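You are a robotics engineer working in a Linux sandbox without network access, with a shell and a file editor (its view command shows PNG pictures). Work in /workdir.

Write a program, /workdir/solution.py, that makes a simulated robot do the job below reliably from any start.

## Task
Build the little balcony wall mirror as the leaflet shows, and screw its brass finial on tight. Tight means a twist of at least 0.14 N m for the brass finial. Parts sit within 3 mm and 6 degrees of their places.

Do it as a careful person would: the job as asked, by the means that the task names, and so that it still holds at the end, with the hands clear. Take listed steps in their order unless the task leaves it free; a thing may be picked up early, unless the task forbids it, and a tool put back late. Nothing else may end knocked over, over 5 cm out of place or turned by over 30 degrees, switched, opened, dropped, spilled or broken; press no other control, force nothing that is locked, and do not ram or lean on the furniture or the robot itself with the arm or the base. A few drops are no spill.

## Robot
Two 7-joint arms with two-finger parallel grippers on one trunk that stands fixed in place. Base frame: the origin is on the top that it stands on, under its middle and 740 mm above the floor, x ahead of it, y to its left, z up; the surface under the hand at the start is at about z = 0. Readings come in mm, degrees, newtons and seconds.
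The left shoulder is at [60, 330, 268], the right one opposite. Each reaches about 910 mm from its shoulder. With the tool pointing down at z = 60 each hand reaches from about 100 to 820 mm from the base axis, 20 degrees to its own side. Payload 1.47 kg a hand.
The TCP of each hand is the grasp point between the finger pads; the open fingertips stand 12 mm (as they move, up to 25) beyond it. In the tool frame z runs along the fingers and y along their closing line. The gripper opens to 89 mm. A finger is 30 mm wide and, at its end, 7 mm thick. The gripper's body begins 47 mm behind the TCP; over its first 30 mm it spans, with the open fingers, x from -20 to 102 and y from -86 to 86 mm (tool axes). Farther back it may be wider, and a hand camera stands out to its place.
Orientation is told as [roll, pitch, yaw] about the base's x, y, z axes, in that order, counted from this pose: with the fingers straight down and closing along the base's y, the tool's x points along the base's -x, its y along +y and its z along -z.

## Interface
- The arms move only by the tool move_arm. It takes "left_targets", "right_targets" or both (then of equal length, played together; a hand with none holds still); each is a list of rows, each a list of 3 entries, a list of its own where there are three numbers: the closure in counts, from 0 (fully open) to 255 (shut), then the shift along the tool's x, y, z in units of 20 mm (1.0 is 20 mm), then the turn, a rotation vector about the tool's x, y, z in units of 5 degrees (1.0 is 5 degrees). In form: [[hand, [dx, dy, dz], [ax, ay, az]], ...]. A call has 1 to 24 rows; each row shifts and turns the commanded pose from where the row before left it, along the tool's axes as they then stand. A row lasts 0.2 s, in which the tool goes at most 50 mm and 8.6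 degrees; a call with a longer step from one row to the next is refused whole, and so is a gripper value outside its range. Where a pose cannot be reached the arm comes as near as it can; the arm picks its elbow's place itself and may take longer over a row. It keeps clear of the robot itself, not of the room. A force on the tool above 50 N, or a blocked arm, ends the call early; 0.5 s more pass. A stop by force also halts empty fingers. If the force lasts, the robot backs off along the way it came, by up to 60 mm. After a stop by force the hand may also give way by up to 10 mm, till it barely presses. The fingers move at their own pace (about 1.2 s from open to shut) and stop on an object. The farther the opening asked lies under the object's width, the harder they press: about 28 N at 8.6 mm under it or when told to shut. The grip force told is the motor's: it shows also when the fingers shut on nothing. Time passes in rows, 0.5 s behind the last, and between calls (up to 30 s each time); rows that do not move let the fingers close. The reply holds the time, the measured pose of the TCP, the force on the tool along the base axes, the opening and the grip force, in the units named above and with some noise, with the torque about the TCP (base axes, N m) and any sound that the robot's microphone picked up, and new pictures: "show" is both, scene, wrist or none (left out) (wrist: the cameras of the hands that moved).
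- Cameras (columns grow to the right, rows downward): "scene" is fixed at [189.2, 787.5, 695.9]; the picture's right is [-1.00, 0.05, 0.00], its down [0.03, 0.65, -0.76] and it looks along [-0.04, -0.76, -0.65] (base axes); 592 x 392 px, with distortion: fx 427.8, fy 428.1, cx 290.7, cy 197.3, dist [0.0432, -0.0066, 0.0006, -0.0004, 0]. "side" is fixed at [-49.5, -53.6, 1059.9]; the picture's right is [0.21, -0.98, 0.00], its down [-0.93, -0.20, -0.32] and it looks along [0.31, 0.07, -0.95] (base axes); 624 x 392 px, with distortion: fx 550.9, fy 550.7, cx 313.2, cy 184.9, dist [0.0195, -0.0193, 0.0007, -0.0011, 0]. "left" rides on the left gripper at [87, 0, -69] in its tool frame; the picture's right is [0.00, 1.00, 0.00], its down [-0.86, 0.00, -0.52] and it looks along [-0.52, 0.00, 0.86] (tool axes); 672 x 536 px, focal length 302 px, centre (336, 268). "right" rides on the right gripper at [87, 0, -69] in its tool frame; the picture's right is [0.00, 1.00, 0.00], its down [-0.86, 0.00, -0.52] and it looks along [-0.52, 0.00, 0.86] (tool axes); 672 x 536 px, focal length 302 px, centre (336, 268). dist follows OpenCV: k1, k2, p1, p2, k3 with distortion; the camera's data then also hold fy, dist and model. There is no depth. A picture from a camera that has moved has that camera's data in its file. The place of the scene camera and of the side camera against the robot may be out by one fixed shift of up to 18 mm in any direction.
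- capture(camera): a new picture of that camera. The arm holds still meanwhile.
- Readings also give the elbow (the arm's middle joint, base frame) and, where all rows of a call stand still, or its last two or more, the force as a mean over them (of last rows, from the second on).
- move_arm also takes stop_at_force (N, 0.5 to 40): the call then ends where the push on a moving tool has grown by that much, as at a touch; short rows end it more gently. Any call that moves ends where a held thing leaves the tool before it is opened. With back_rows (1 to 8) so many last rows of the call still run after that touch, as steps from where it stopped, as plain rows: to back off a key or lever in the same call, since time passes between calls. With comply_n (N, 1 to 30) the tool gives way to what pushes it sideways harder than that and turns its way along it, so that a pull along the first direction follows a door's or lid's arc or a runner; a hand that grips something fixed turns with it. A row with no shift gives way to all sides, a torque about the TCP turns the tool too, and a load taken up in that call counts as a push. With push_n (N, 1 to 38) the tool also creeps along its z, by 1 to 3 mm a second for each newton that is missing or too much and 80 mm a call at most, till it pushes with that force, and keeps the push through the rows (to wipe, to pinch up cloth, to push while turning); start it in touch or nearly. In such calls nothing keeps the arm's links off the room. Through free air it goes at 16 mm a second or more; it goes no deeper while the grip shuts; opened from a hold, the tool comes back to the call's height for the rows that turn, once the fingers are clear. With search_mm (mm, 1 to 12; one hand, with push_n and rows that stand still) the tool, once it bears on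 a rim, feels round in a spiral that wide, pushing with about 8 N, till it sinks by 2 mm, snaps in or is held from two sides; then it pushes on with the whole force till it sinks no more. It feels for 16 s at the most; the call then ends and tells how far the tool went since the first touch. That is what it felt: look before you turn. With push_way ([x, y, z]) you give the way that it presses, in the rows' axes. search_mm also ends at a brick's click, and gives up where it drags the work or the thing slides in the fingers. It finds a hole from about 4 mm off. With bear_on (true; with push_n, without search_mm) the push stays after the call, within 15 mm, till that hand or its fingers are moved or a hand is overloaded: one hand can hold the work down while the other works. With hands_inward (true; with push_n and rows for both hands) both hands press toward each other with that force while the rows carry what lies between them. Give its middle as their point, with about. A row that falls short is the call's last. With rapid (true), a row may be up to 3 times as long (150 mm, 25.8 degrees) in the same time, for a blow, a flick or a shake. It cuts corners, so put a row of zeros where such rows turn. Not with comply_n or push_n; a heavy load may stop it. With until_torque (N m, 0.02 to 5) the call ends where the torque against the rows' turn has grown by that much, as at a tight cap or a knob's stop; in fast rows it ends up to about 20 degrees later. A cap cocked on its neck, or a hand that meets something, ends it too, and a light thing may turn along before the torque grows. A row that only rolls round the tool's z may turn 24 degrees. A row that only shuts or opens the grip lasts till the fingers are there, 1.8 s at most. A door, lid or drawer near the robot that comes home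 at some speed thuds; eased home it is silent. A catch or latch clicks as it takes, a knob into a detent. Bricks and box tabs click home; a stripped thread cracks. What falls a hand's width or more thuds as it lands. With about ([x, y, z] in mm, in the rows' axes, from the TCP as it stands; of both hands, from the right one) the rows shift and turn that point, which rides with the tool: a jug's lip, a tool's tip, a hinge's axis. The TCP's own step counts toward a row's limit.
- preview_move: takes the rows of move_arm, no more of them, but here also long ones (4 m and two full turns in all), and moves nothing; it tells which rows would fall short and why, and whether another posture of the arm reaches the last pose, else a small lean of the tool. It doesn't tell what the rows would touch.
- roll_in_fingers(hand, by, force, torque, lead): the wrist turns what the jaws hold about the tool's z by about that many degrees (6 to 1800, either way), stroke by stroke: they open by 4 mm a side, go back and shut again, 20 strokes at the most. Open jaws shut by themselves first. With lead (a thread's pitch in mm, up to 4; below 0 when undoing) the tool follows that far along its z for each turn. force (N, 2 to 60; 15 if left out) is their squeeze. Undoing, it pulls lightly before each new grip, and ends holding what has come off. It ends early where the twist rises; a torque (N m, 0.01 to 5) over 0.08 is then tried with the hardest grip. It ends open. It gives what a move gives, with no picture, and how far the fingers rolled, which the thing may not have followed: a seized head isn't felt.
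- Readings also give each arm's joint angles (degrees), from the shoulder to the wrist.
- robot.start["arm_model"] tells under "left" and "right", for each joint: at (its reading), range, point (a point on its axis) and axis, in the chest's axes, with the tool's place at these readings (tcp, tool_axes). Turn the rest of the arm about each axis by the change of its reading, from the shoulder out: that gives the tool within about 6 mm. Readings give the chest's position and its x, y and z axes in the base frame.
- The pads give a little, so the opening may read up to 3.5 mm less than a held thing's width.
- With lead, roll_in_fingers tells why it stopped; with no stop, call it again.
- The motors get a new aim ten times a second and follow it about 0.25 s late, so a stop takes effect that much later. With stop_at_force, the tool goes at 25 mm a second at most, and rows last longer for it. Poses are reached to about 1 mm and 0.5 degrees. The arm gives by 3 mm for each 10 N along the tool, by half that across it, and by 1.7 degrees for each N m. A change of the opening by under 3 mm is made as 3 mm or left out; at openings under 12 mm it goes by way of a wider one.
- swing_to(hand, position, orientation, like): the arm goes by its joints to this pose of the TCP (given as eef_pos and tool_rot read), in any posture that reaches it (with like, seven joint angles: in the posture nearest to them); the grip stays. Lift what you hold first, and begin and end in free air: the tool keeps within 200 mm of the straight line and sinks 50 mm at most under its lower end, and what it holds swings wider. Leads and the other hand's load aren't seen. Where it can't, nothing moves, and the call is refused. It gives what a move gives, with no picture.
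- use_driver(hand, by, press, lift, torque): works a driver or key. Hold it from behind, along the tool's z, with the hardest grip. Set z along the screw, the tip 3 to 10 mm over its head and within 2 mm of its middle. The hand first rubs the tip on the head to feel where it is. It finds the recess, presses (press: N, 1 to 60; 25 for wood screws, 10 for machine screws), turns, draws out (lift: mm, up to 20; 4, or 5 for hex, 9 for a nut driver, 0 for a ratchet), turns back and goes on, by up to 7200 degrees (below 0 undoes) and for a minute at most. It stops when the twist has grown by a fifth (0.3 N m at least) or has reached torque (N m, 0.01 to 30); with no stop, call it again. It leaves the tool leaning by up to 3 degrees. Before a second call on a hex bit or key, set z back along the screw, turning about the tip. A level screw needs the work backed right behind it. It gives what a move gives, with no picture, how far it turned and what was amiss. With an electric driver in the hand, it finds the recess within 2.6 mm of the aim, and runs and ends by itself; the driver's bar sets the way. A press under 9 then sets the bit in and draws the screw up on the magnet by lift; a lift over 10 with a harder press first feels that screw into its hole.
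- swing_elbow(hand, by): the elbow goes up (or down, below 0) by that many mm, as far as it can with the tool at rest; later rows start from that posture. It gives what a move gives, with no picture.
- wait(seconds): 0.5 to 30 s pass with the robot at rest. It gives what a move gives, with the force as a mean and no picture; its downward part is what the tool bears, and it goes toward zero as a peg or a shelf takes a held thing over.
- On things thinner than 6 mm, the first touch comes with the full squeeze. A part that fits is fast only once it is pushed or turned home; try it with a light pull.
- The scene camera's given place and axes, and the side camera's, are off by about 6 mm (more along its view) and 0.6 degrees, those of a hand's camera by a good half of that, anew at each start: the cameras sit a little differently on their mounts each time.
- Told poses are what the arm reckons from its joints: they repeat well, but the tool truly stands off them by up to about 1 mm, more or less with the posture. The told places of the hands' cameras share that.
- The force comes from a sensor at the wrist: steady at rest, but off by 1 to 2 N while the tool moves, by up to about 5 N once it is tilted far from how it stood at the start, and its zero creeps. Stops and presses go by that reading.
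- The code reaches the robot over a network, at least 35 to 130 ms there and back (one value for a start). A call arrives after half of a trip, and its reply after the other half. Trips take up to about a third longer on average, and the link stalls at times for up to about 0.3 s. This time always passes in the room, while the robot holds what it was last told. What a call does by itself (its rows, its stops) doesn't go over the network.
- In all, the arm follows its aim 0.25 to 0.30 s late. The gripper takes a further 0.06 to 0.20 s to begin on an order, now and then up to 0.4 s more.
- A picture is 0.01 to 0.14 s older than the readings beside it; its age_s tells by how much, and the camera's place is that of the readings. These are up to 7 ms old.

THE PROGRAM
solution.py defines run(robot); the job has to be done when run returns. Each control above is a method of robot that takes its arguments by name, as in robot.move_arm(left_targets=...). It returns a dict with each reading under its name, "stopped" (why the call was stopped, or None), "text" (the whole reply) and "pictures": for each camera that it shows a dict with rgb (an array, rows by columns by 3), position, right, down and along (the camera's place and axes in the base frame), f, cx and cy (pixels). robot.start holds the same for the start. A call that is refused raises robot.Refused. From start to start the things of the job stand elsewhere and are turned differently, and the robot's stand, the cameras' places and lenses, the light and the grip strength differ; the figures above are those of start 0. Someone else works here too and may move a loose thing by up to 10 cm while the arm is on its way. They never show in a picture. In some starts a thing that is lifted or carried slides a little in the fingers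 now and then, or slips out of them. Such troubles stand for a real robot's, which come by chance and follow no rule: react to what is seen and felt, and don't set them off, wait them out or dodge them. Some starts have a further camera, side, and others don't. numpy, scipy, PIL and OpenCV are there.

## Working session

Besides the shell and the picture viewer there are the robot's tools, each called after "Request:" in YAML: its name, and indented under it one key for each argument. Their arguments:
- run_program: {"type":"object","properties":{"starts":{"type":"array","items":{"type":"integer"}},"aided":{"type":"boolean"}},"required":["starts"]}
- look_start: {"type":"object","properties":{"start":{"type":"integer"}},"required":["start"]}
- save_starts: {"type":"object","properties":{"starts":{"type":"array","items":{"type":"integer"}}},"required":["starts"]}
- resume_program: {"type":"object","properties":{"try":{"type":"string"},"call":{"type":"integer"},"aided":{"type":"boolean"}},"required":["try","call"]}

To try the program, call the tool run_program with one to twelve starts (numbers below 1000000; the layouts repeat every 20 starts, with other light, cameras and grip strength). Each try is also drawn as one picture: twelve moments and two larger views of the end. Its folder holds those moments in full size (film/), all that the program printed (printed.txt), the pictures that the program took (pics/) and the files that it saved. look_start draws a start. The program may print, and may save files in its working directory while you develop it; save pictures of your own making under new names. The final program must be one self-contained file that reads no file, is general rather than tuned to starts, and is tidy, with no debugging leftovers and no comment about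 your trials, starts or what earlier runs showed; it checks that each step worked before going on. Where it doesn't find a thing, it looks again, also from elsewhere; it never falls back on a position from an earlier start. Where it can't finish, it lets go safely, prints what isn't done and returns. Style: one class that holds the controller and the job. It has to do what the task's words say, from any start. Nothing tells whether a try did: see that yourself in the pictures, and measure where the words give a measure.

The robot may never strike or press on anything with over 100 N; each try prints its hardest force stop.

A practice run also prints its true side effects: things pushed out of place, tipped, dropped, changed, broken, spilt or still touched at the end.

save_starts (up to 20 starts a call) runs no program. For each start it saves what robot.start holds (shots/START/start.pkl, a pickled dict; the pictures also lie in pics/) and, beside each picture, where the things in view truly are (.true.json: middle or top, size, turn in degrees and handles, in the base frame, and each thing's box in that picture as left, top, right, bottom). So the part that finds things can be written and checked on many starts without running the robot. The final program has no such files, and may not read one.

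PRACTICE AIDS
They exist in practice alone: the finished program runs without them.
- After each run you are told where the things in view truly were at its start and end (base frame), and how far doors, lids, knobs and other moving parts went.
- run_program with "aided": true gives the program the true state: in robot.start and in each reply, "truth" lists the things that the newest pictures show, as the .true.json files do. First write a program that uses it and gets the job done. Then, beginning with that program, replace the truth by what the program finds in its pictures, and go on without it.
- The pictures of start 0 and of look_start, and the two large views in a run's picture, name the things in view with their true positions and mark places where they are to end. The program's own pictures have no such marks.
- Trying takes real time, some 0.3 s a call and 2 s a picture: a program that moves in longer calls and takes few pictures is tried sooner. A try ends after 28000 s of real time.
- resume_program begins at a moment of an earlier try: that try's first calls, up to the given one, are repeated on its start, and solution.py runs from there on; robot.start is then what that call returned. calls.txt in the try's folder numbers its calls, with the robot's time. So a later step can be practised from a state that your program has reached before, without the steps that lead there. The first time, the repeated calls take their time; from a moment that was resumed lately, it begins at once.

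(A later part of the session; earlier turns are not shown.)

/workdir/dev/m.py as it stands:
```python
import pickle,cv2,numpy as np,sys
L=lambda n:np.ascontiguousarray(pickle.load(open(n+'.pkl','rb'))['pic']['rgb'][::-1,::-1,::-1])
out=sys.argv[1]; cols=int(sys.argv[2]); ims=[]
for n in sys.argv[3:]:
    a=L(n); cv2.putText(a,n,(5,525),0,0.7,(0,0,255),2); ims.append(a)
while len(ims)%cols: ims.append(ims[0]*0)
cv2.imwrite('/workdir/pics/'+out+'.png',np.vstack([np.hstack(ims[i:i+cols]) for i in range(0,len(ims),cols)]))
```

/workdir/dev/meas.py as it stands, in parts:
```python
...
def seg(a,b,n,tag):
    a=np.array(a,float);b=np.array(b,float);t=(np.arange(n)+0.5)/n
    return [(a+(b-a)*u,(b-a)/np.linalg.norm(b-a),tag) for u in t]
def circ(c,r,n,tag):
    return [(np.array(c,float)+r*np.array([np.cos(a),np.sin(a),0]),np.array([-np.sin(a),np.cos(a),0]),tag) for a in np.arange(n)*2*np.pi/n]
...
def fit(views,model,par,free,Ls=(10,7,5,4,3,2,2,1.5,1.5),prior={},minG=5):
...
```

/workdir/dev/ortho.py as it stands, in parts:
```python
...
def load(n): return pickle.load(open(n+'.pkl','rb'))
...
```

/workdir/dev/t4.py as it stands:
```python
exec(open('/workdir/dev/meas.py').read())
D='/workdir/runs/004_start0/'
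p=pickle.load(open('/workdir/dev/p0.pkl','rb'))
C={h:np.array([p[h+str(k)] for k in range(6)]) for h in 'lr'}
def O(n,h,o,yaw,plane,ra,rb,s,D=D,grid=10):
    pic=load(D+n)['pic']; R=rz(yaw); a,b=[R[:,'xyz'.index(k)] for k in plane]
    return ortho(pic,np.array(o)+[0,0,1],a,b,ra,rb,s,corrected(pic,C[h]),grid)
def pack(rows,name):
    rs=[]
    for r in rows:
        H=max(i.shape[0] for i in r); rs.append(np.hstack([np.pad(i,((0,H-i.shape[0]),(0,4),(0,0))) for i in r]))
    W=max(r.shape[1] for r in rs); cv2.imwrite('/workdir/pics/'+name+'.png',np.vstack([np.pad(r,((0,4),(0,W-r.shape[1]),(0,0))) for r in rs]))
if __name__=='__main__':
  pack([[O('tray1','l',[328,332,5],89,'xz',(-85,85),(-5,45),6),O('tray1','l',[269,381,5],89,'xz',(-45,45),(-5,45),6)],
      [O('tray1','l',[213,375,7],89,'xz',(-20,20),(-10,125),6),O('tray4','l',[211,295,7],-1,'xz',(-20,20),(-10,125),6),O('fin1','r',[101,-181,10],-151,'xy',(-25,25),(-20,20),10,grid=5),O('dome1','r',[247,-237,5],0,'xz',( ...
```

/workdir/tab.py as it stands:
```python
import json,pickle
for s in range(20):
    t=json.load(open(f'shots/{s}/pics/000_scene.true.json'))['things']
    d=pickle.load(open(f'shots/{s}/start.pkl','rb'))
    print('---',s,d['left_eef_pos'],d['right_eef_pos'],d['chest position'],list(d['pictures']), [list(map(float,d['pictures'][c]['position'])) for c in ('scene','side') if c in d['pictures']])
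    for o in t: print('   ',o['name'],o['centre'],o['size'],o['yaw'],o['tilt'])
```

View /workdir/pics/b.png

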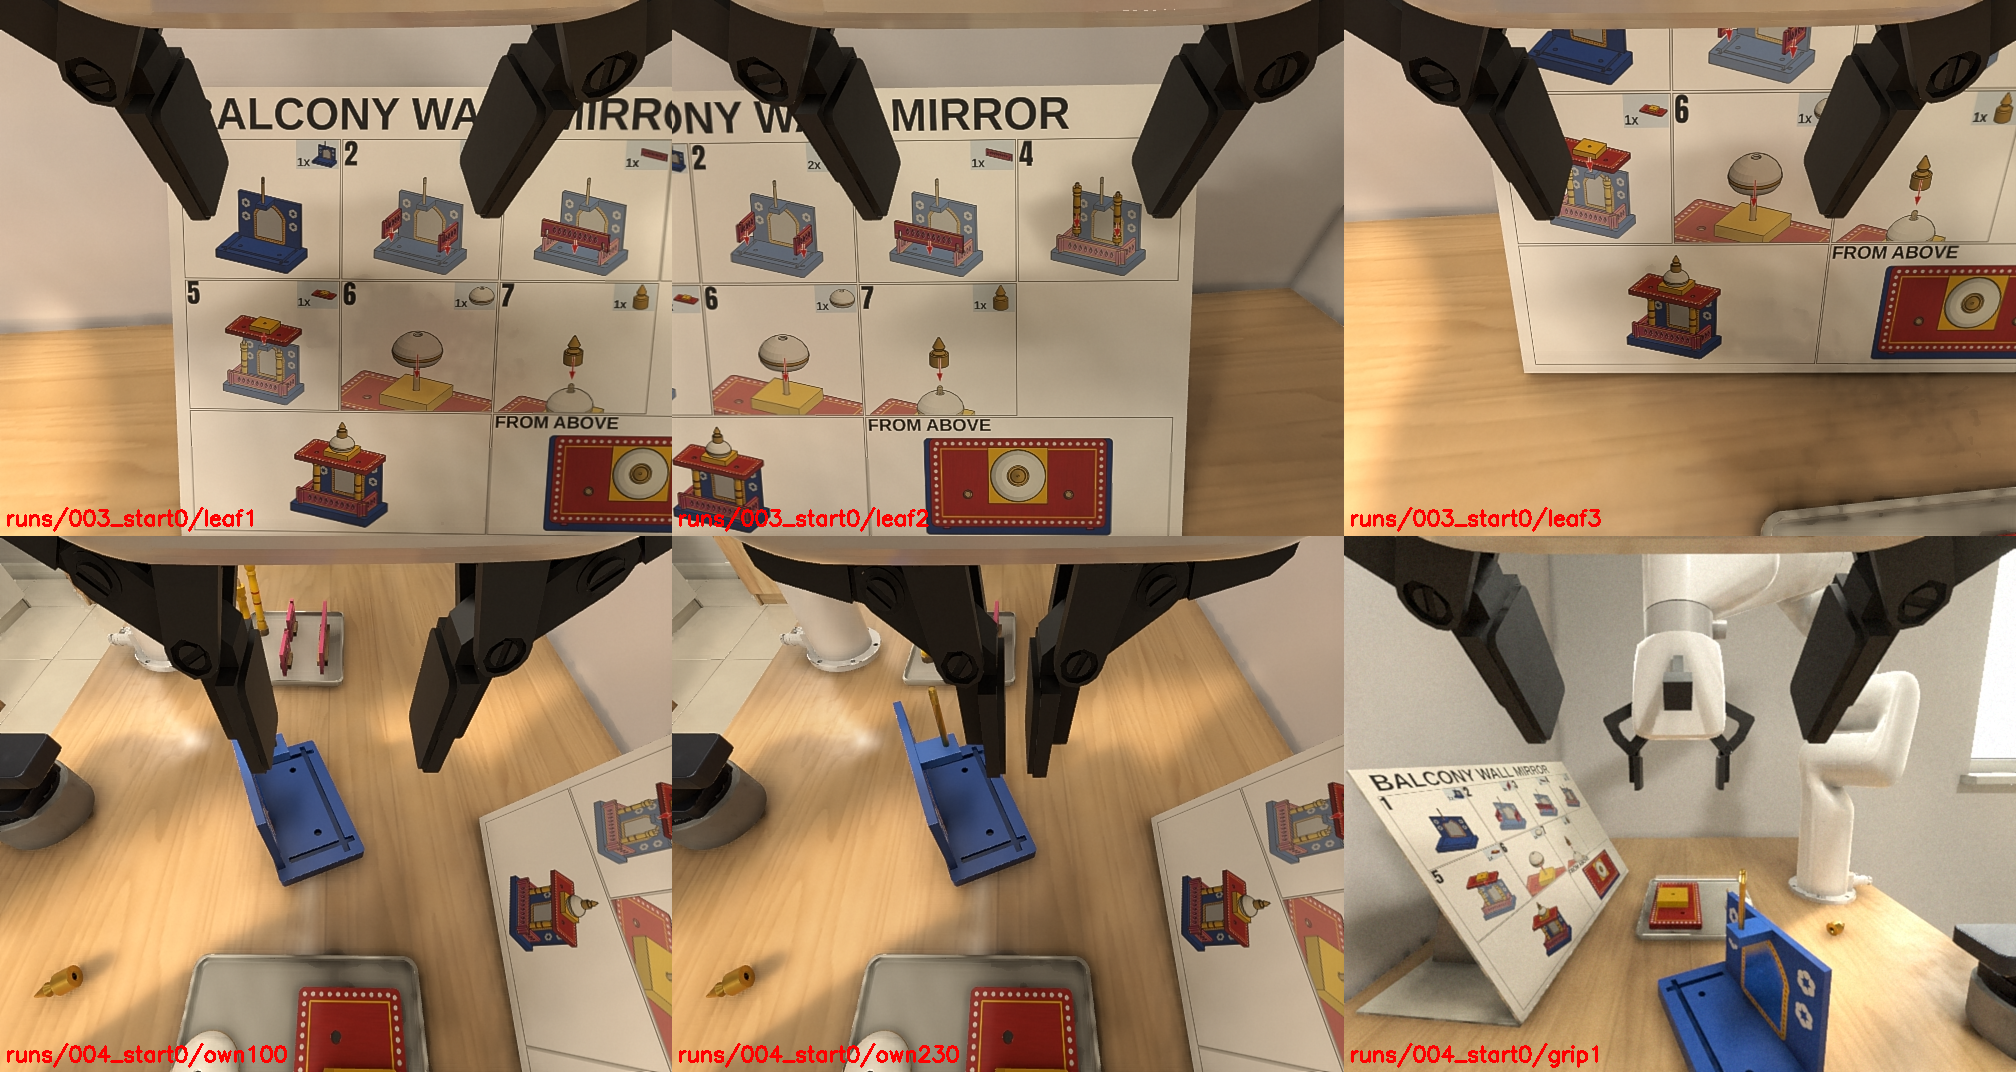

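```bash
cd /workdir && cat > dev/t8.py <<'EOF'
exec(open('/workdir/dev/meas.py').read())
p0=pickle.load(open('/workdir/dev/p0.pkl','rb'))
cams={k:v for k,v in p0.items() if len(k)==2 and k[0] in 'lr' and k[1].isdigit()}
L=lambda r,n:load('/workdir/runs/00%d_start0/%s'%(r,n))['pic']
def canopy(p,eye):
    E=[];z=10
    E+=seg((-75,43,z),(75,43,z),24,'')+seg((-75,-43,z),(75,-43,z),24,'')
    for s in(-1,1):
        E+=seg((s*80,-38,z),(s*80,38,z),14,'')
        E+=circ((s*p['hx'],p['hy'],z),p['hr'],16,'')
        E+=seg((s*p['bx'],p['b0']+1,p['bz']),(s*p['bx'],p['b1']-1,p['bz']),12,'')
    E+=seg((-25,p['b0'],p['bz']),(25,p['b0'],p['bz']),12,'')+seg((-25,p['b1'],p['bz']),(25,p['b1'],p['bz']),12,'')
    E+=seg((-25,p['b0'],z),(25,p['b0'],z),12,'')+seg((-25,p['b1'],z),(25,p['b1'],z),12,'')
    E+=circ((0,p['sy'],p['bz']),p['sr'],16,'')
    return E,[((-80,-43,0),(80,43,z)),((-p['bx'],p['b0'],0),(p['bx'],p['b1'],p['bz']))]
canopy.round=1
views=[('r',L(3,'can0')),('r',L(3,'can1')),('r',L(4,'can2'))]
dims=dict(hx=46,hy=-10.5,hr=4.5,bx=27,b0=-19.5,b1=34.5,bz=22,sy=7.5,sr=3.6)
par=dict(x=357,y=-261,z=5.7,yaw=-91,**dims,**cams)
vs=['v%d_%d'%(i,k) for i in range(len(views)) for k in range(3)]
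p=fit(views,canopy,par,['x','y','z','yaw']+vs,prior={v:0.6 for v in vs},Ls=(4,3,2))
p=fit(views,canopy,p,['x','y','z','yaw']+vs+list(dims),prior={v:0.6 for v in vs},Ls=(3,2,2,1.5,1.5))
print({k:round(float(v),2) for k,v in p.items() if k not in cams})
EOF
python3 dev/t8.py; cp pics/a.png pics/b.png
cat > dev/t9.py <<'EOF'
__name__='x'
exec(open('/workdir/dev/t4.py').read())
D3='/workdir/runs/003_start0/'
pack([[O('tray4','l',[211.9,295.9,7],-1,'xz',(-15,15),(-5,125),7),O('tray1','l',[213.9,375.9,7],89,'xz',(-15,15),(-5,125),7),O('fin1','r',[101.3,-180.2,10],-151,'xy',(-22,22),(-15,15),16,grid=2),O('dome1','r',[247.8,-235.9,5],0,'xz',(-30,30),(-10,40),12,grid=5)]],'a')
EOF
python3 dev/t9.py
```

```text
n 517 med 0.235
n 515 med 0.126
{'x': 357.39, 'y': -261.22, 'z': 5.34, 'yaw': -90.62, 'hx': 46.05, 'hy': -10.97, 'hr': 4.37, 'bx': 27.08, 'b0': -19.98, 'b1': 34.01, 'bz': 22.08, 'sy': 6.95, 'sr': 3.35, 'v0_0': 0.33, 'v0_1': -0.15, 'v0_2': -0.17, 'v1_0': -0.13, 'v1_1': -0.13, 'v1_2': -0.13, 'v2_0': -1.3, 'v2_1': 0.4, 'v2_2': 0.37}
```

View /workdir/pics/b.png

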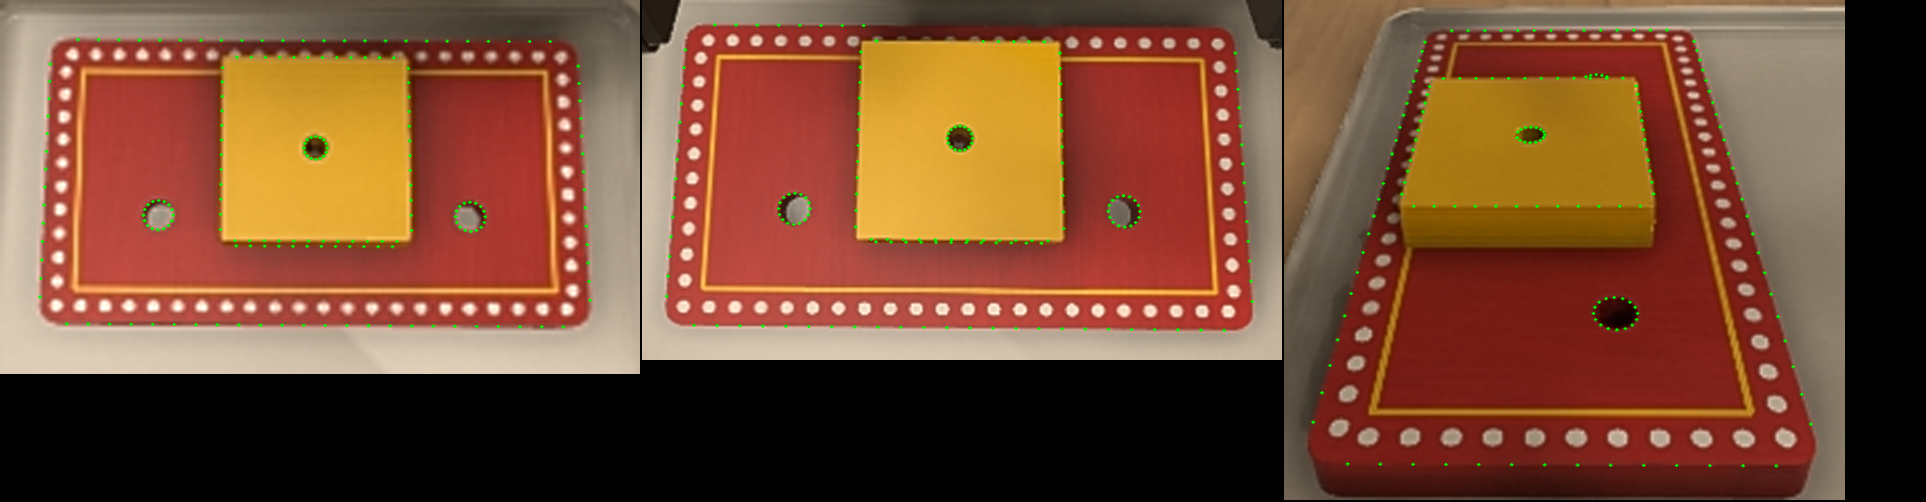

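View /workdir/pics/a.png

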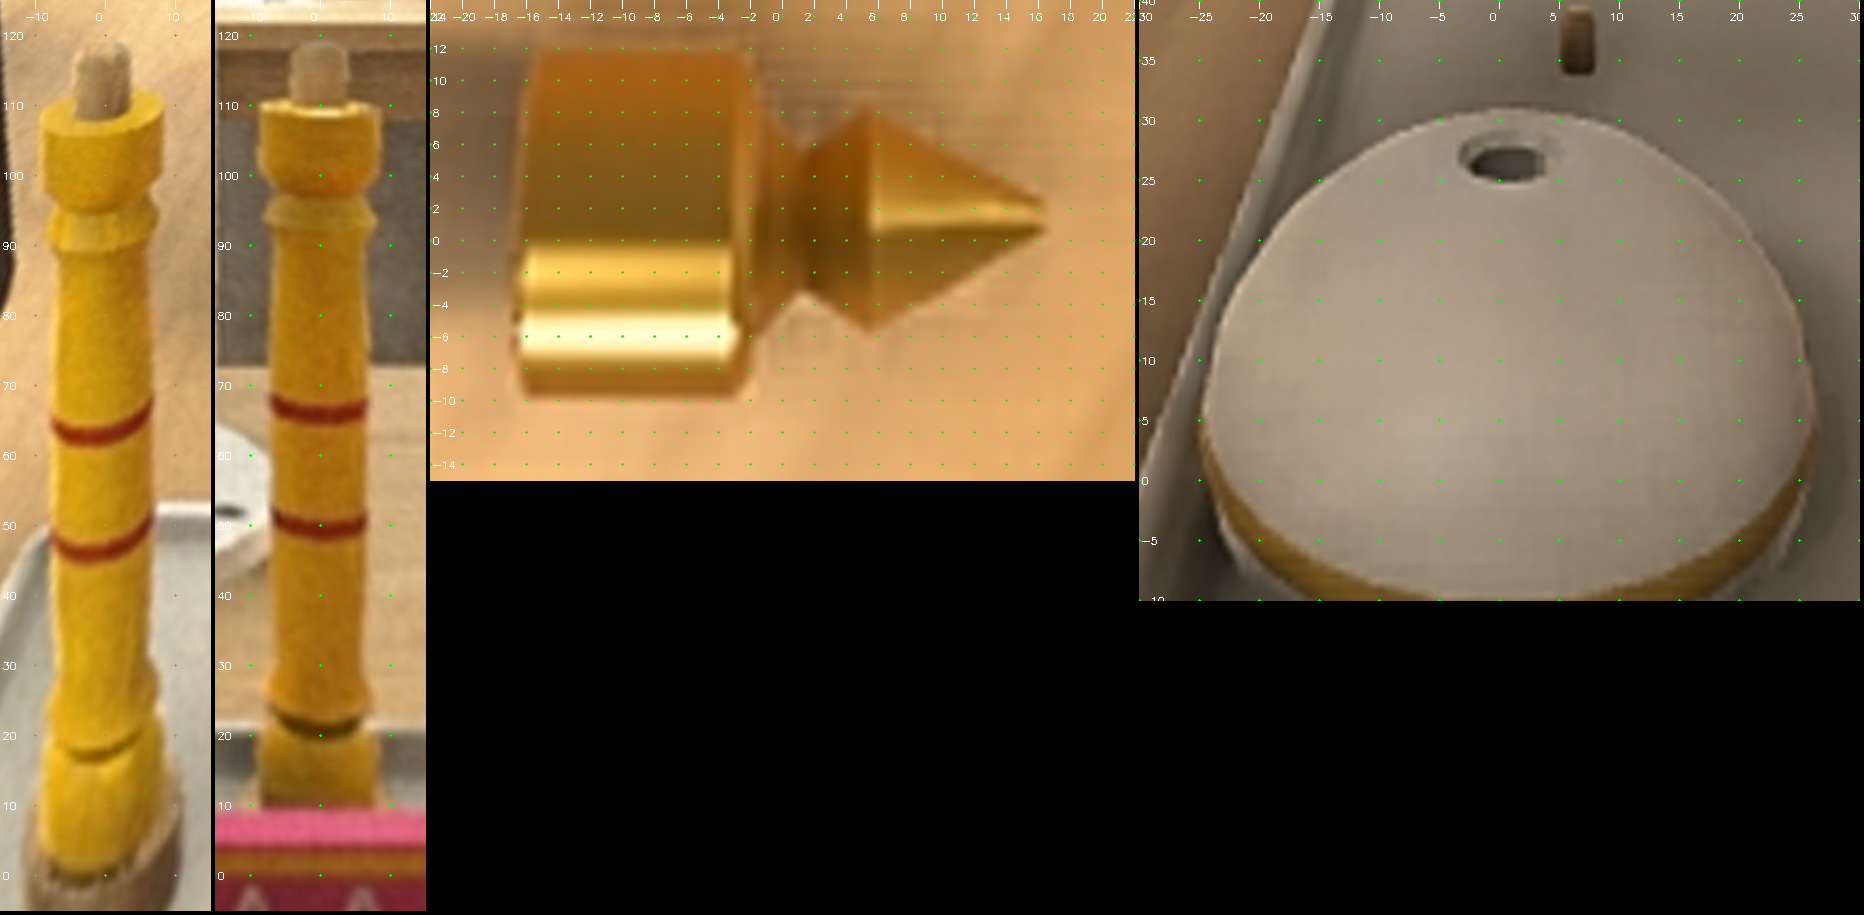

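```bash
cd /workdir && cat > dev/t8.py <<'EOF'
exec(open('/workdir/dev/meas.py').read())
p0=pickle.load(open('/workdir/dev/p0.pkl','rb'))
cams={k:v for k,v in p0.items() if len(k)==2 and k[0] in 'lr' and k[1].isdigit()}
L=lambda r,n:load('/workdir/runs/00%d_start0/%s'%(r,n))['pic']
def ell(eye,a,b,z0,n):
    # silhouette of an ellipsoid
    S=np.array([a,a,b]); e=(eye-[0,0,z0])/S; d=np.linalg.norm(e); u=e/d
    v=np.cross(u,[0.01,0.02,1]); v/=np.linalg.norm(v); w=np.cross(u,v); r=np.sqrt(1-1/d**2)
    out=[]
    for t in np.arange(n)*2*np.pi/n:
        P=(u/d+r*(np.cos(t)*v+np.sin(t)*w))*S+[0,0,z0]; T=(-np.sin(t)*v+np.cos(t)*w)*S
        out.append((P,T/np.linalg.norm(T),'' if P[2]>z0+0.5 else 'off'))
    return out
def dome(p,eye):
    E=ell(eye,p['a'],p['b'],p['z0'],120)+circ((0,0,p['hz']),p['hr'],16,'')
    for zz in('g0','g1'):
        for P,T,_ in circ((0,0,p[zz]),p['gr'],60,''):
            s=(eye-P)/np.linalg.norm(eye-P)
            E.append((P,T,'' if s[:2]@P[:2]/25>0.2 else 'off'))
    return E,[]
dome.round=1
views=[('r',L(3,'dome')),('r',L(4,'dome1')),('r',L(4,'can2'))][:2]
dims=dict(a=25,b=19,z0=9.5,hz=27,hr=3.5,g0=8.3,g1=11,gr=25.4)
par=dict(x=247.8,y=-235.9,z=5.5,yaw=0,**dims,**cams)
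vs=['v%d_%d'%(i,k) for i in range(len(views)) for k in range(3)]
p=fit(views,dome,par,['x','y']+vs,prior={v:0.4 for v in vs},Ls=(6,4,3))
p=fit(views,dome,p,['x','y']+vs+list(dims),prior={**{v:0.4 for v in vs},**{k:2 for k in dims}},Ls=(5,4,3,2,2,1.5,1.5),minG=3)
print({k:round(float(v),2) for k,v in p.items() if k not in cams})
EOF
python3 dev/t8.py; python3 - <<'EOF'
import pickle,cv2,numpy as np
a=pickle.load(open('/workdir/runs/003_start0/leaf3.pkl','rb'))['pic']['rgb'][::-1,::-1,::-1]
cv2.imwrite('/workdir/pics/b.png',cv2.resize(a[120:350,260:660],None,fx=4,fy=4,interpolation=cv2.INTER_CUBIC))
EOF
```

```text
n 238 med 0.186
n 247 med 0.119
{'x': 248.28, 'y': -235.83, 'z': 5.5, 'yaw': 0.0, 'a': 25.13, 'b': 19.91, 'z0': 8.78, 'hz': 27.27, 'hr': 3.33, 'g0': 8.04, 'g1': 11.08, 'gr': 25.07, 'v0_0': 0.42, 'v0_1': 0.08, 'v0_2': 1.74, 'v1_0': -0.42, 'v1_1': 1.33, 'v1_2': 1.19}
```

View /workdir/pics/a.png

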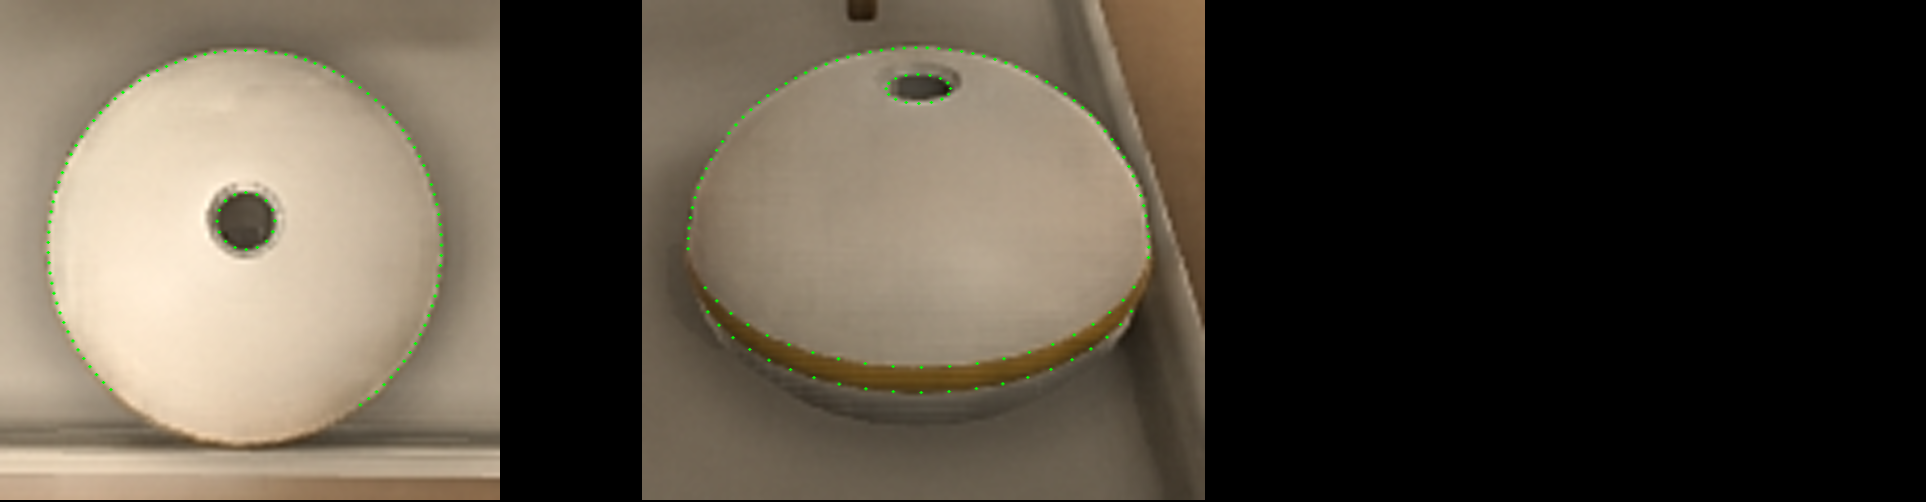

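View /workdir/pics/b.png

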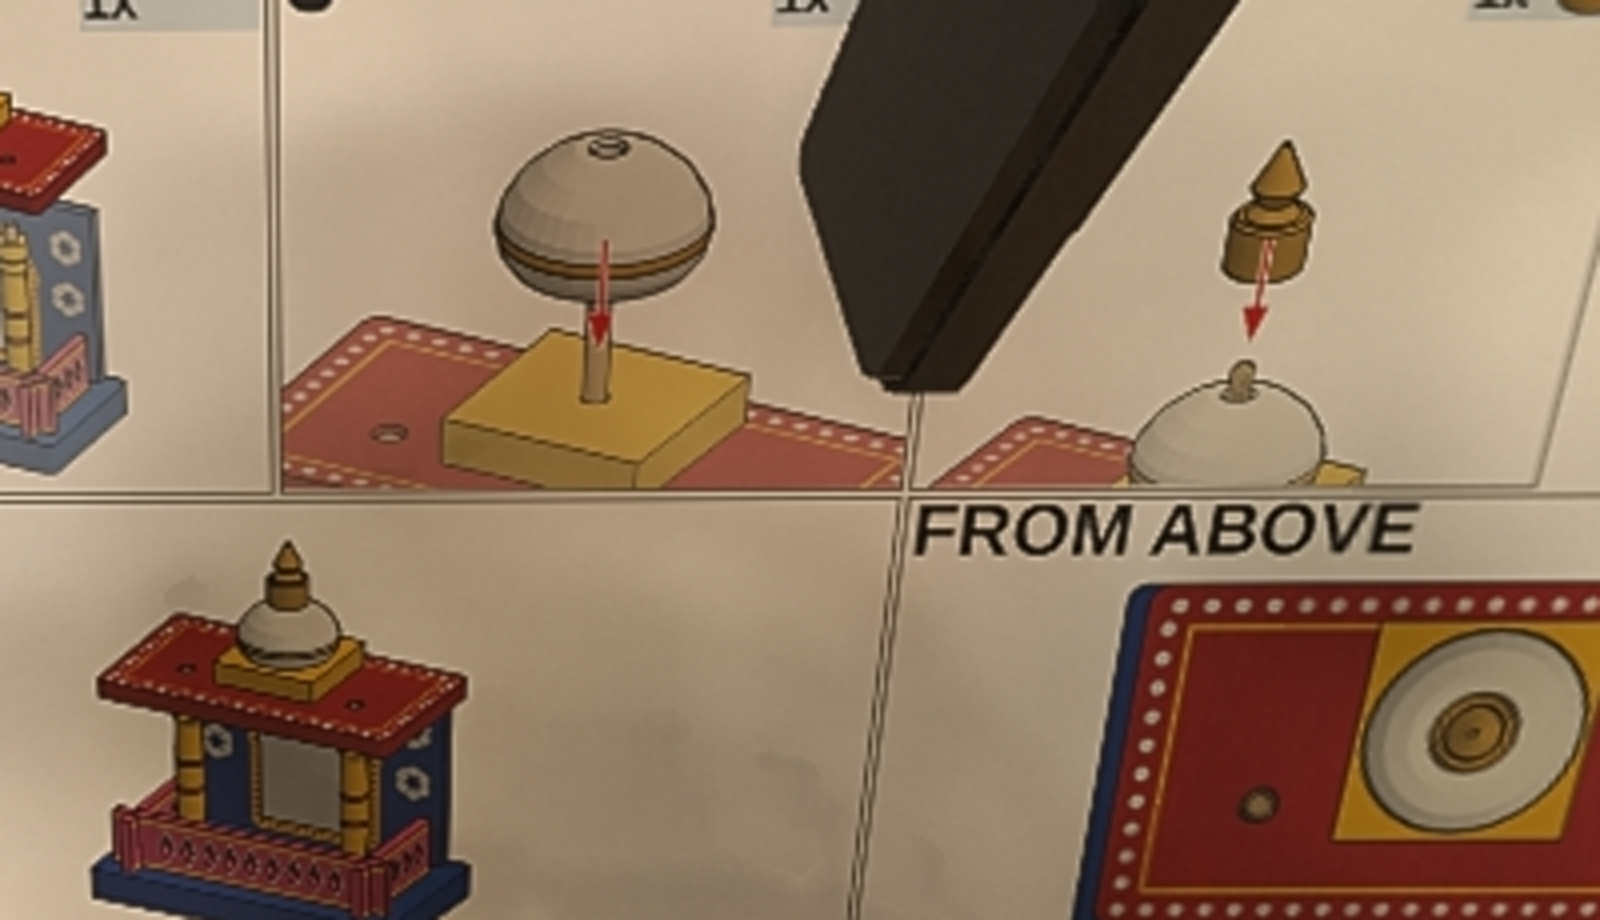

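```bash
cd /workdir && python3 - <<'EOF'
import pickle,json
d=pickle.load(open('shots/0/start.pkl','rb'))
print({k:v for k,v in d.items() if k not in('pictures','text')})
print(open('shots/0/pics/000_scene.true.json').read()[:1500])
t=pickle.load(open('runs/004_start0/fin1.pkl','rb'))['truth']; print(t)
EOF
python3 tab.py | sed -n '116,300p' | grep -v pillar | grep -v "short rail"| cut -c1-110
```

```text
{'stopped': None, 'time': 0.0, 'left_eef_pos': [412.3, 210.2, 298.0], 'left_tool_rot': [0.0, 0.1, 0.1], 'left_force': [0.0, 0.0, 0.0], 'left_torque': [0.0, 0.0, 0.0], 'left_finger_gap': 88.7, 'left_gripper_force': 0.0, 'left_joint angles': [37.9, -21.7, -16.2, 126.0, -6.1, 75.1, -155.5], 'left_elbow': [20.0, 378.9, 558.9], 'right_eef_pos': [435.9, -155.6, 281.6], 'right_tool_rot': [0.0, 0.0, 0.1], 'right_force': [0.0, 0.0, 0.0], 'right_torque': [0.0, 0.0, 0.0], 'right_finger_gap': 88.7, 'right_gripper_force': 0.1, 'right_joint angles': [83.1, -20.8, -50.7, 120.6, -16.6, 73.6, -140.9], 'right_elbow': [92.3, -407.1, 553.9], 'chest position': [-0.1, 0.0, 268.1], 'chest axes': [[1.0, 0.0004, 0.0], [-0.0004, 1.0, 0.0], [0.0, 0.0, 1.0]], 'arm_model': {'left': {'at': [37.94, -21.7, -16.18, 125.96, -6.07, 75.08, -155.53], 'range': [[-175.0, 175.0], [-116.0, 118.0], [-175.0, 175.0], [-3.0, 181.0], [-175.0, 175.0], [-95.0, 178.0], [-175.0, 175.0]], 'point': [[60.0, 330.0, 0.0], [60.0, 330.0, 0.0], [-25.4, 396.6, 272.3], [20.5, 379.4, 290.9], [343.3, 241.8, 276.9], [343.3, 241.8, 276.9], [412.4, 210.3, 179.9]], 'axis': [[0.0, 0.0, -1.0], [0.6149, 0.7886, 0.0], [0.2916, -0.2274, -0.9291], [0.3863, 0.9166, -0.1031], [-0.8796, 0.3997, 0.2581], [0.4135, 0.9105, -0.0009], [0.001, 0.0006, 1.0]], 'slides': [False, False, False, False, False, False, False], 'tcp': [412.2, 210.2, 30.1], 'tool_axes':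 [[-1.0, -0.0008, 0.001], [-0.0008, 1.0, -0.0006], [-0.001, -0.0006, -1.0]]}, 'right': {'at': [83.15, -20.76, -50.73, 120.55, -16.63, 73.61, -140.91], 'range': [[-175.0, 175.0], [-116.0, 118.0], [-175.0, 175.0], [-3.0, 181.0], [-175.0, 175.0], [-95.0, 178.0], [-175.0, 175.0]], 'point': [[60.0, -330.0, 0.0], [60.0, -330.0, 0.0], [47.6, -433.1, 274.0], [91.7, -407.1, 285.8], [376.8, -203.7, 260.4], [376.8, -203.7, 260.4], [435.8, -155.8, 163.4]], 'axis': [[0.0, 0.0, 1.0], [-0.9929, 0.1193, 0.0], [-0.0423, -0.352, 0.9351], [-0.5421, 0.7942, 0.2744], [0.7442, 0.6055, -0.2821], [-0.6311, 0.7757, -0.0002], [0.0002, -0.0001, -1.0]], 'slides': [False, False, False, False, False, False, False], 'tcp': [435.8, -155.8, 13.6], 'tool_axes': [[-1.0, -0.0008, -0.0002], [-0.0008, 1.0, -0.0001], [0.0002, -0.0001, -1.0]]}}}
{"time_s": 0.0, "things": [{"name": "mirror wall sill", "centre": [303.0, 4.0, 88.0], "size": [170.0, 94.0, 176.0], "yaw": 111.0, "tilt": 0, "foot_top_z": [0.0, 176.0], "box": [193, 145, 253, 236]}, {"name": "short railing", "centre": [266.0, 381.0, 24.0], "size": [72.0, 6.0, 38.0], "yaw": -91.0, "tilt": 0, "foot_top_z": [5.0, 43.0], "box": [222, 321, 232, 373]}, {"name": "short railing", "centre": [264.0, 285.0, 24.0], "size": [72.0, 6.0, 38.0], "yaw": -91.0, "tilt": 0, "foot_top_z": [5.0, 43.0], "box": [228, 277, 236, 322]}, {"name": "long railing", "centre": [325.0, 332.0, 24.0], "size": [156.0, 6.0, 38.0], "yaw": -91.0, "tilt": 0, "foot_top_z": [5.0, 43.0], "box": [186, 281, 204, 371]}, {"name": "turned pillar", "centre": [213.0, 375.0, 66.0], "size": [17.0, 17.0, 118.0], "yaw": -91.0, "tilt": 0, "foot_top_z": [7.0, 125.0], "box": [251, 305, 264, 348]}, {"name": "turned pillar", "centre": [211.0, 295.0, 66.0], "size": [17.0, 17.0, 118.0], "yaw": -91.0, "tilt": 0, "foot_top_z":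 [7.0, 125.0], "box": [254, 265, 265, 308]}, {"name": "red canopy", "centre": [356.0, -262.0, 16.0], "size": [160.0, 86.0, 22.0], "yaw": -91.0, "tilt": 0, "foot_top_z": [5.0, 27.0], "box": [190, 126, 227, 161]}, {"name": "white dome", "centre": [247.0, -237.0, 19.0], "size": [51.0, 51.0, 28.0], "yaw": 76.0, "tilt": 0, "foot_top_z": [5.0, 33.0], "box": [239, 138, 257, 153]}, {"name": "brass finial", "centre": [101.0, -181.0, 10.0], "size": [21.0, 21.0, 32.0], "yaw": -151.0, "tilt": 90, "foot_top_z": [
[{'name': 'mirror wall sill', 'centre': [303.0, 4.0, 88.0], 'size': [170.0, 94.0, 176.0], 'yaw': 111.0, 'tilt': 0, 'foot_top_z': [0.0, 176.0]}, {'name': 'short railing', 'centre': [266.0, 381.0, 24.0], 'size': [72.0, 6.0, 38.0], 'yaw': -91.0, 'tilt': 0, 'foot_top_z': [5.0, 43.0]}, {'name': 'short railing', 'centre': [264.0, 285.0, 24.0], 'size': [72.0, 6.0, 38.0], 'yaw': -91.0, 'tilt': 0, 'foot_top_z': [5.0, 43.0]}, {'name': 'long railing', 'centre': [325.0, 332.0, 24.0], 'size': [156.0, 6.0, 38.0], 'yaw': -91.0, 'tilt': 0, 'foot_top_z': [5.0, 43.0]}, {'name': 'turned pillar', 'centre': [213.0, 375.0, 66.0], 'size': [17.0, 17.0, 118.0], 'yaw': -91.0, 'tilt': 0, 'foot_top_z': [7.0, 125.0]}, {'name': 'turned pillar', 'centre': [211.0, 295.0, 66.0], 'size': [17.0, 17.0, 118.0], 'yaw': -91.0, 'tilt': 0, 'foot_top_z': [7.0, 125.0]}, {'name': 'red canopy', 'centre': [356.0, -262.0, 16.0], 'size': [160.0, 86.0, 22.0], 'yaw': -91.0, 'tilt': 0, 'foot_top_z': [5.0, 27.0]}, {'name': 'white dome', 'centre': [247.0, -237.0, 19.0], 'size': [51.0, 51.0, 28.0], 'yaw': 76.0, 'tilt': 0, 'foot_top_z': [5.0, 33.0]}, {'name': 'brass finial', 'centre': [101.0, -181.0, 10.0], 'size': [21.0, 21.0, 32.0], 'yaw': -151.0, 'tilt': 90, 'foot_top_z': [0.0, 21.0]}, {'name': 'canopy tray', 'centre': [317.0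, -262.0, 7.0], 'size': [210.0, 200.0, 13.0], 'yaw': -91.0, 'tilt': 0, 'foot_top_z': [0.0, 13.0]}, {'name': 'railing tray', 'centre': [270.0, 333.0, 8.0], 'size': [210.0, 180.0, 16.0], 'yaw': -91.0, 'tilt': 0, 'foot_top_z': [0.0, 16.0]}]
    mirror wall sill [258.0, 0.0, 88.0] [170.0, 94.0, 176.0] 12.0 0
    long railing [355.0, 431.0, 24.0] [156.0, 6.0, 38.0] -80.0 0
    red canopy [339.0, -192.0, 16.0] [160.0, 86.0, 22.0] -90.0 0
    white dome [228.0, -119.0, 19.0] [51.0, 51.0, 28.0] 12.0 0
    brass finial [154.0, -189.0, 10.0] [21.0, 21.0, 32.0] 140.0 90
    balcony mirror leaflet [570.0, -166.0, 133.0] [420.0, 193.0, 265.0] -102.0 0
    railing tray [301.0, 422.0, 8.0] [210.0, 180.0, 16.0] -80.0 0
    canopy tray [300.0, -192.0, 7.0] [210.0, 200.0, 13.0] -90.0 0
--- 10 [338.5, 196.5, 341.4] [368.4, -132.6, 346.1] [-0.0, 0.0, 267.9] ['scene', 'right', 'left', 'side'] [[-7
    mirror wall sill [251.0, 0.0, 88.0] [170.0, 94.0, 176.0] 121.0 0
    long railing [350.0, 348.0, 24.0] [156.0, 6.0, 38.0] -79.0 0
    red canopy [349.0, -250.0, 16.0] [160.0, 86.0, 22.0] -90.0 0
    white dome [254.0, -205.0, 19.0] [51.0, 51.0, 28.0] -90.0 0
    brass finial [171.0, -197.0, 10.0] [21.0, 21.0, 32.0] -110.0 90
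    balcony mirror leaflet [563.0, -248.0, 133.0] [420.0, 193.0, 265.0] -84.0 0
    canopy tray [310.0, -250.0, 7.0] [210.0, 200.0, 13.0] -90.0 0
    railing tray [296.0, 338.0, 8.0] [210.0, 180.0, 16.0] -79.0 0
--- 11 [377.9, 266.9, 335.9] [461.5, -32.7, 368.9] [0.1, 0.1, 267.9] ['scene', 'right', 'left', 'side'] [[519.
    mirror wall sill [265.0, 66.0, 88.0] [170.0, 94.0, 176.0] -162.0 0
    long railing [335.0, 311.0, 24.0] [156.0, 6.0, 38.0] -102.0 0
    red canopy [350.0, -204.0, 16.0] [160.0, 86.0, 22.0] -90.0 0
    white dome [160.0, -156.0, 14.0] [51.0, 51.0, 28.0] 112.0 0
    brass finial [91.0, -161.0, 10.0] [21.0, 21.0, 32.0] 42.0 90
    balcony mirror leaflet [572.0, -155.0, 133.0] [420.0, 193.0, 265.0] -88.0 0
    railing tray [282.0, 323.0, 8.0] [210.0, 180.0, 16.0] -102.0 0
    canopy tray [311.0, -204.0, 7.0] [210.0, 200.0, 13.0] -90.0 0
--- 12 [68.0, 730.5, 311.9] [390.5, 30.1, 322.6] [-0.2, 0.1, 268.2] ['scene', 'right', 'left', 'side'] [[-85.4
    mirror wall sill [249.0, 175.0, 88.0] [170.0, 94.0, 176.0] 37.0 0
    long railing [313.0, 399.0, 24.0] [156.0, 6.0, 38.0] -98.0 0
    red canopy [283.0, -98.0, 16.0] [160.0, 86.0, 22.0] 87.0 0
    white dome [42.0, -166.0, 14.0] [51.0, 51.0, 28.0] 2.0 0
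    brass finial [203.0, -95.0, 15.0] [21.0, 21.0, 32.0] -132.0 90
    balcony mirror leaflet [517.0, -166.0, 133.0] [420.0, 193.0, 265.0] -100.0 0
    canopy tray [266.0, -117.0, 7.0] [210.0, 200.0, 13.0] -92.0 0
--- 13 [440.0, 471.6, 335.2] [390.5, -33.6, 310.3] [-0.3, 0.0, 268.1] ['scene', 'right', 'left', 'side'] [[-90
    mirror wall sill [313.0, 100.0, 88.0] [170.0, 94.0, 176.0] 93.0 0
    long railing [332.0, 374.0, 24.0] [156.0, 6.0, 38.0] -69.0 0
    red canopy [329.0, -201.0, 16.0] [160.0, 86.0, 22.0] -88.0 0
    white dome [233.0, -158.0, 19.0] [51.0, 51.0, 28.0] -88.0 0
    brass finial [130.0, -155.0, 10.0] [21.0, 21.0, 32.0] -165.0 90
    balcony mirror leaflet [540.0, -247.0, 133.0] [420.0, 193.0, 265.0] -90.0 0
    canopy tray [290.0, -202.0, 7.0] [210.0, 200.0, 13.0] -88.0 0
    railing tray [280.0, 354.0, 8.0] [210.0, 180.0, 16.0] -69.0 0
--- 14 [79.7, 729.9, 301.6] [387.0, 58.5, 329.7] [-0.1, 0.1, 267.9] ['scene', 'right', 'left', 'side'] [[491.8
    mirror wall sill [264.0, 148.0, 88.0] [170.0, 94.0, 176.0] 177.0 0
    long railing [362.0, 437.0, 24.0] [156.0, 6.0, 38.0] -76.0 0
    red canopy [349.0, -150.0, 16.0] [160.0, 86.0, 22.0] -90.0 0
    white dome [183.0, -199.0, 14.0] [51.0, 51.0, 28.0] 40.0 0
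    brass finial [118.0, -157.0, 10.0] [21.0, 21.0, 32.0] -84.0 90
    canopy tray [310.0, -150.0, 7.0] [210.0, 200.0, 13.0] -90.0 0
    balcony mirror leaflet [573.0, -202.0, 133.0] [420.0, 193.0, 265.0] -78.0 0
--- 15 [363.6, 145.9, 344.2] [429.3, -173.2, 279.0] [0.1, -0.0, 268.1] ['scene', 'right', 'left', 'side'] [[58
    mirror wall sill [351.0, 3.0, 88.0] [170.0, 94.0, 176.0] 81.0 0
    long railing [330.0, 309.0, 24.0] [156.0, 6.0, 38.0] -80.0 0
    red canopy [345.0, -282.0, 16.0] [160.0, 86.0, 22.0] -89.0 0
    white dome [240.0, -220.0, 19.0] [51.0, 51.0, 28.0] 110.0 0
    brass finial [136.0, -210.0, 10.0] [21.0, 21.0, 32.0] 33.0 90
    balcony mirror leaflet [539.0, -270.0, 133.0] [420.0, 193.0, 265.0] -86.0 0
    canopy tray [306.0, -283.0, 7.0] [210.0, 200.0, 13.0] -89.0 0
    railing tray [276.0, 300.0, 8.0] [210.0, 180.0, 16.0] -80.0 0
--- 16 [386.9, -59.5, 306.7] [389.7, -470.2, 327.0] [-0.1, 0.0, 268.1] ['scene', 'right', 'left', 'side'] [[11
    mirror wall sill [242.0, -163.0, 88.0] [170.0, 94.0, 176.0] -52.0 0
    long railing [340.0, 89.0, 24.0] [156.0, 6.0, 38.0] -97.0 0
    red canopy [344.0, -412.0, 16.0] [160.0, 86.0, 22.0] -89.0 0
    white dome [89.0, -458.0, 14.0] [51.0, 51.0, 28.0] 5.0 0
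    brass finial [225.0, -402.0, 15.0] [21.0, 21.0, 32.0] -74.0 90
    balcony mirror leaflet [576.0, -456.0, 133.0] [420.0, 193.0, 265.0] -99.0 0
    canopy tray [305.0, -413.0, 7.0] [210.0, 200.0, 13.0] -89.0 0
    railing tray [285.0, 95.0, 8.0] [210.0, 180.0, 16.0] -97.0 0
--- 17 [462.0, 33.5, 370.5] [422.3, -272.6, 284.3] [0.2, 0.1, 268.0] ['scene', 'right', 'left', 'side'] [[414.
    mirror wall sill [264.0, -62.0, 88.0] [170.0, 94.0, 176.0] 73.0 0
    long railing [341.0, 170.0, 24.0] [156.0, 6.0, 38.0] -114.0 0
    red canopy [329.0, -329.0, 16.0] [160.0, 86.0, 22.0] -80.0 0
    white dome [216.0, -291.0, 19.0] [51.0, 51.0, 28.0] 154.0 0
    brass finial [213.0, -360.0, 15.0] [21.0, 21.0, 32.0] 154.0 90
    balcony mirror leaflet [558.0, -313.0, 133.0] [420.0, 193.0, 265.0] -91.0 0
    canopy tray [291.0, -336.0, 7.0] [210.0, 200.0, 13.0] -80.0 0
    railing tray [290.0, 192.0, 8.0] [210.0, 180.0, 16.0] -114.0 0
--- 18 [372.3, 120.0, 317.1] [433.8, -251.8, 320.4] [-0.1, 0.1, 268.1] ['scene', 'right', 'left', 'side'] [[-3
    mirror wall sill [321.0, -28.0, 88.0] [170.0, 94.0, 176.0] 107.0 0
    long railing [351.0, 254.0, 24.0] [156.0, 6.0, 38.0] -115.0 0
    red canopy [344.0, -322.0, 16.0] [160.0, 86.0, 22.0] -87.0 0
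    white dome [247.0, -342.0, 19.0] [51.0, 51.0, 28.0] -99.0 0
    brass finial [143.0, -246.0, 10.0] [21.0, 21.0, 32.0] -43.0 90
    balcony mirror leaflet [593.0, -268.0, 133.0] [420.0, 193.0, 265.0] -91.0 0
    canopy tray [305.0, -324.0, 7.0] [210.0, 200.0, 13.0] -87.0 0
    railing tray [301.0, 277.0, 8.0] [210.0, 180.0, 16.0] -115.0 0
--- 19 [399.1, 233.9, 318.6] [425.2, -183.1, 279.8] [0.1, -0.1, 268.0] ['scene', 'right', 'left', 'side'] [[32
    mirror wall sill [259.0, -15.0, 88.0] [170.0, 94.0, 176.0] 107.0 0
    long railing [368.0, 292.0, 24.0] [156.0, 6.0, 38.0] -101.0 0
    red canopy [322.0, -270.0, 16.0] [160.0, 86.0, 22.0] -88.0 0
    white dome [216.0, -244.0, 19.0] [51.0, 51.0, 28.0] 178.0 0
    brass finial [96.0, -204.0, 10.0] [21.0, 21.0, 32.0] -60.0 90
    balcony mirror leaflet [554.0, -220.0, 133.0] [420.0, 193.0, 265.0] -103.0 0
    canopy tray [283.0, -271.0, 7.0] [210.0, 200.0, 13.0] -88.0 0
    railing tray [314.0, 303.0, 8.0] [210.0, 180.0, 16.0] -101.0 0
```

```bash
cd /workdir && python3 dev/m.py b 3 runs/004_start0/sill3 runs/004_start0/sill4 runs/004_start0/sill6 runs/004_start0/tray0 runs/004_start0/fin0 runs/003_start0/leaf4
```

```text
(no output)
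```

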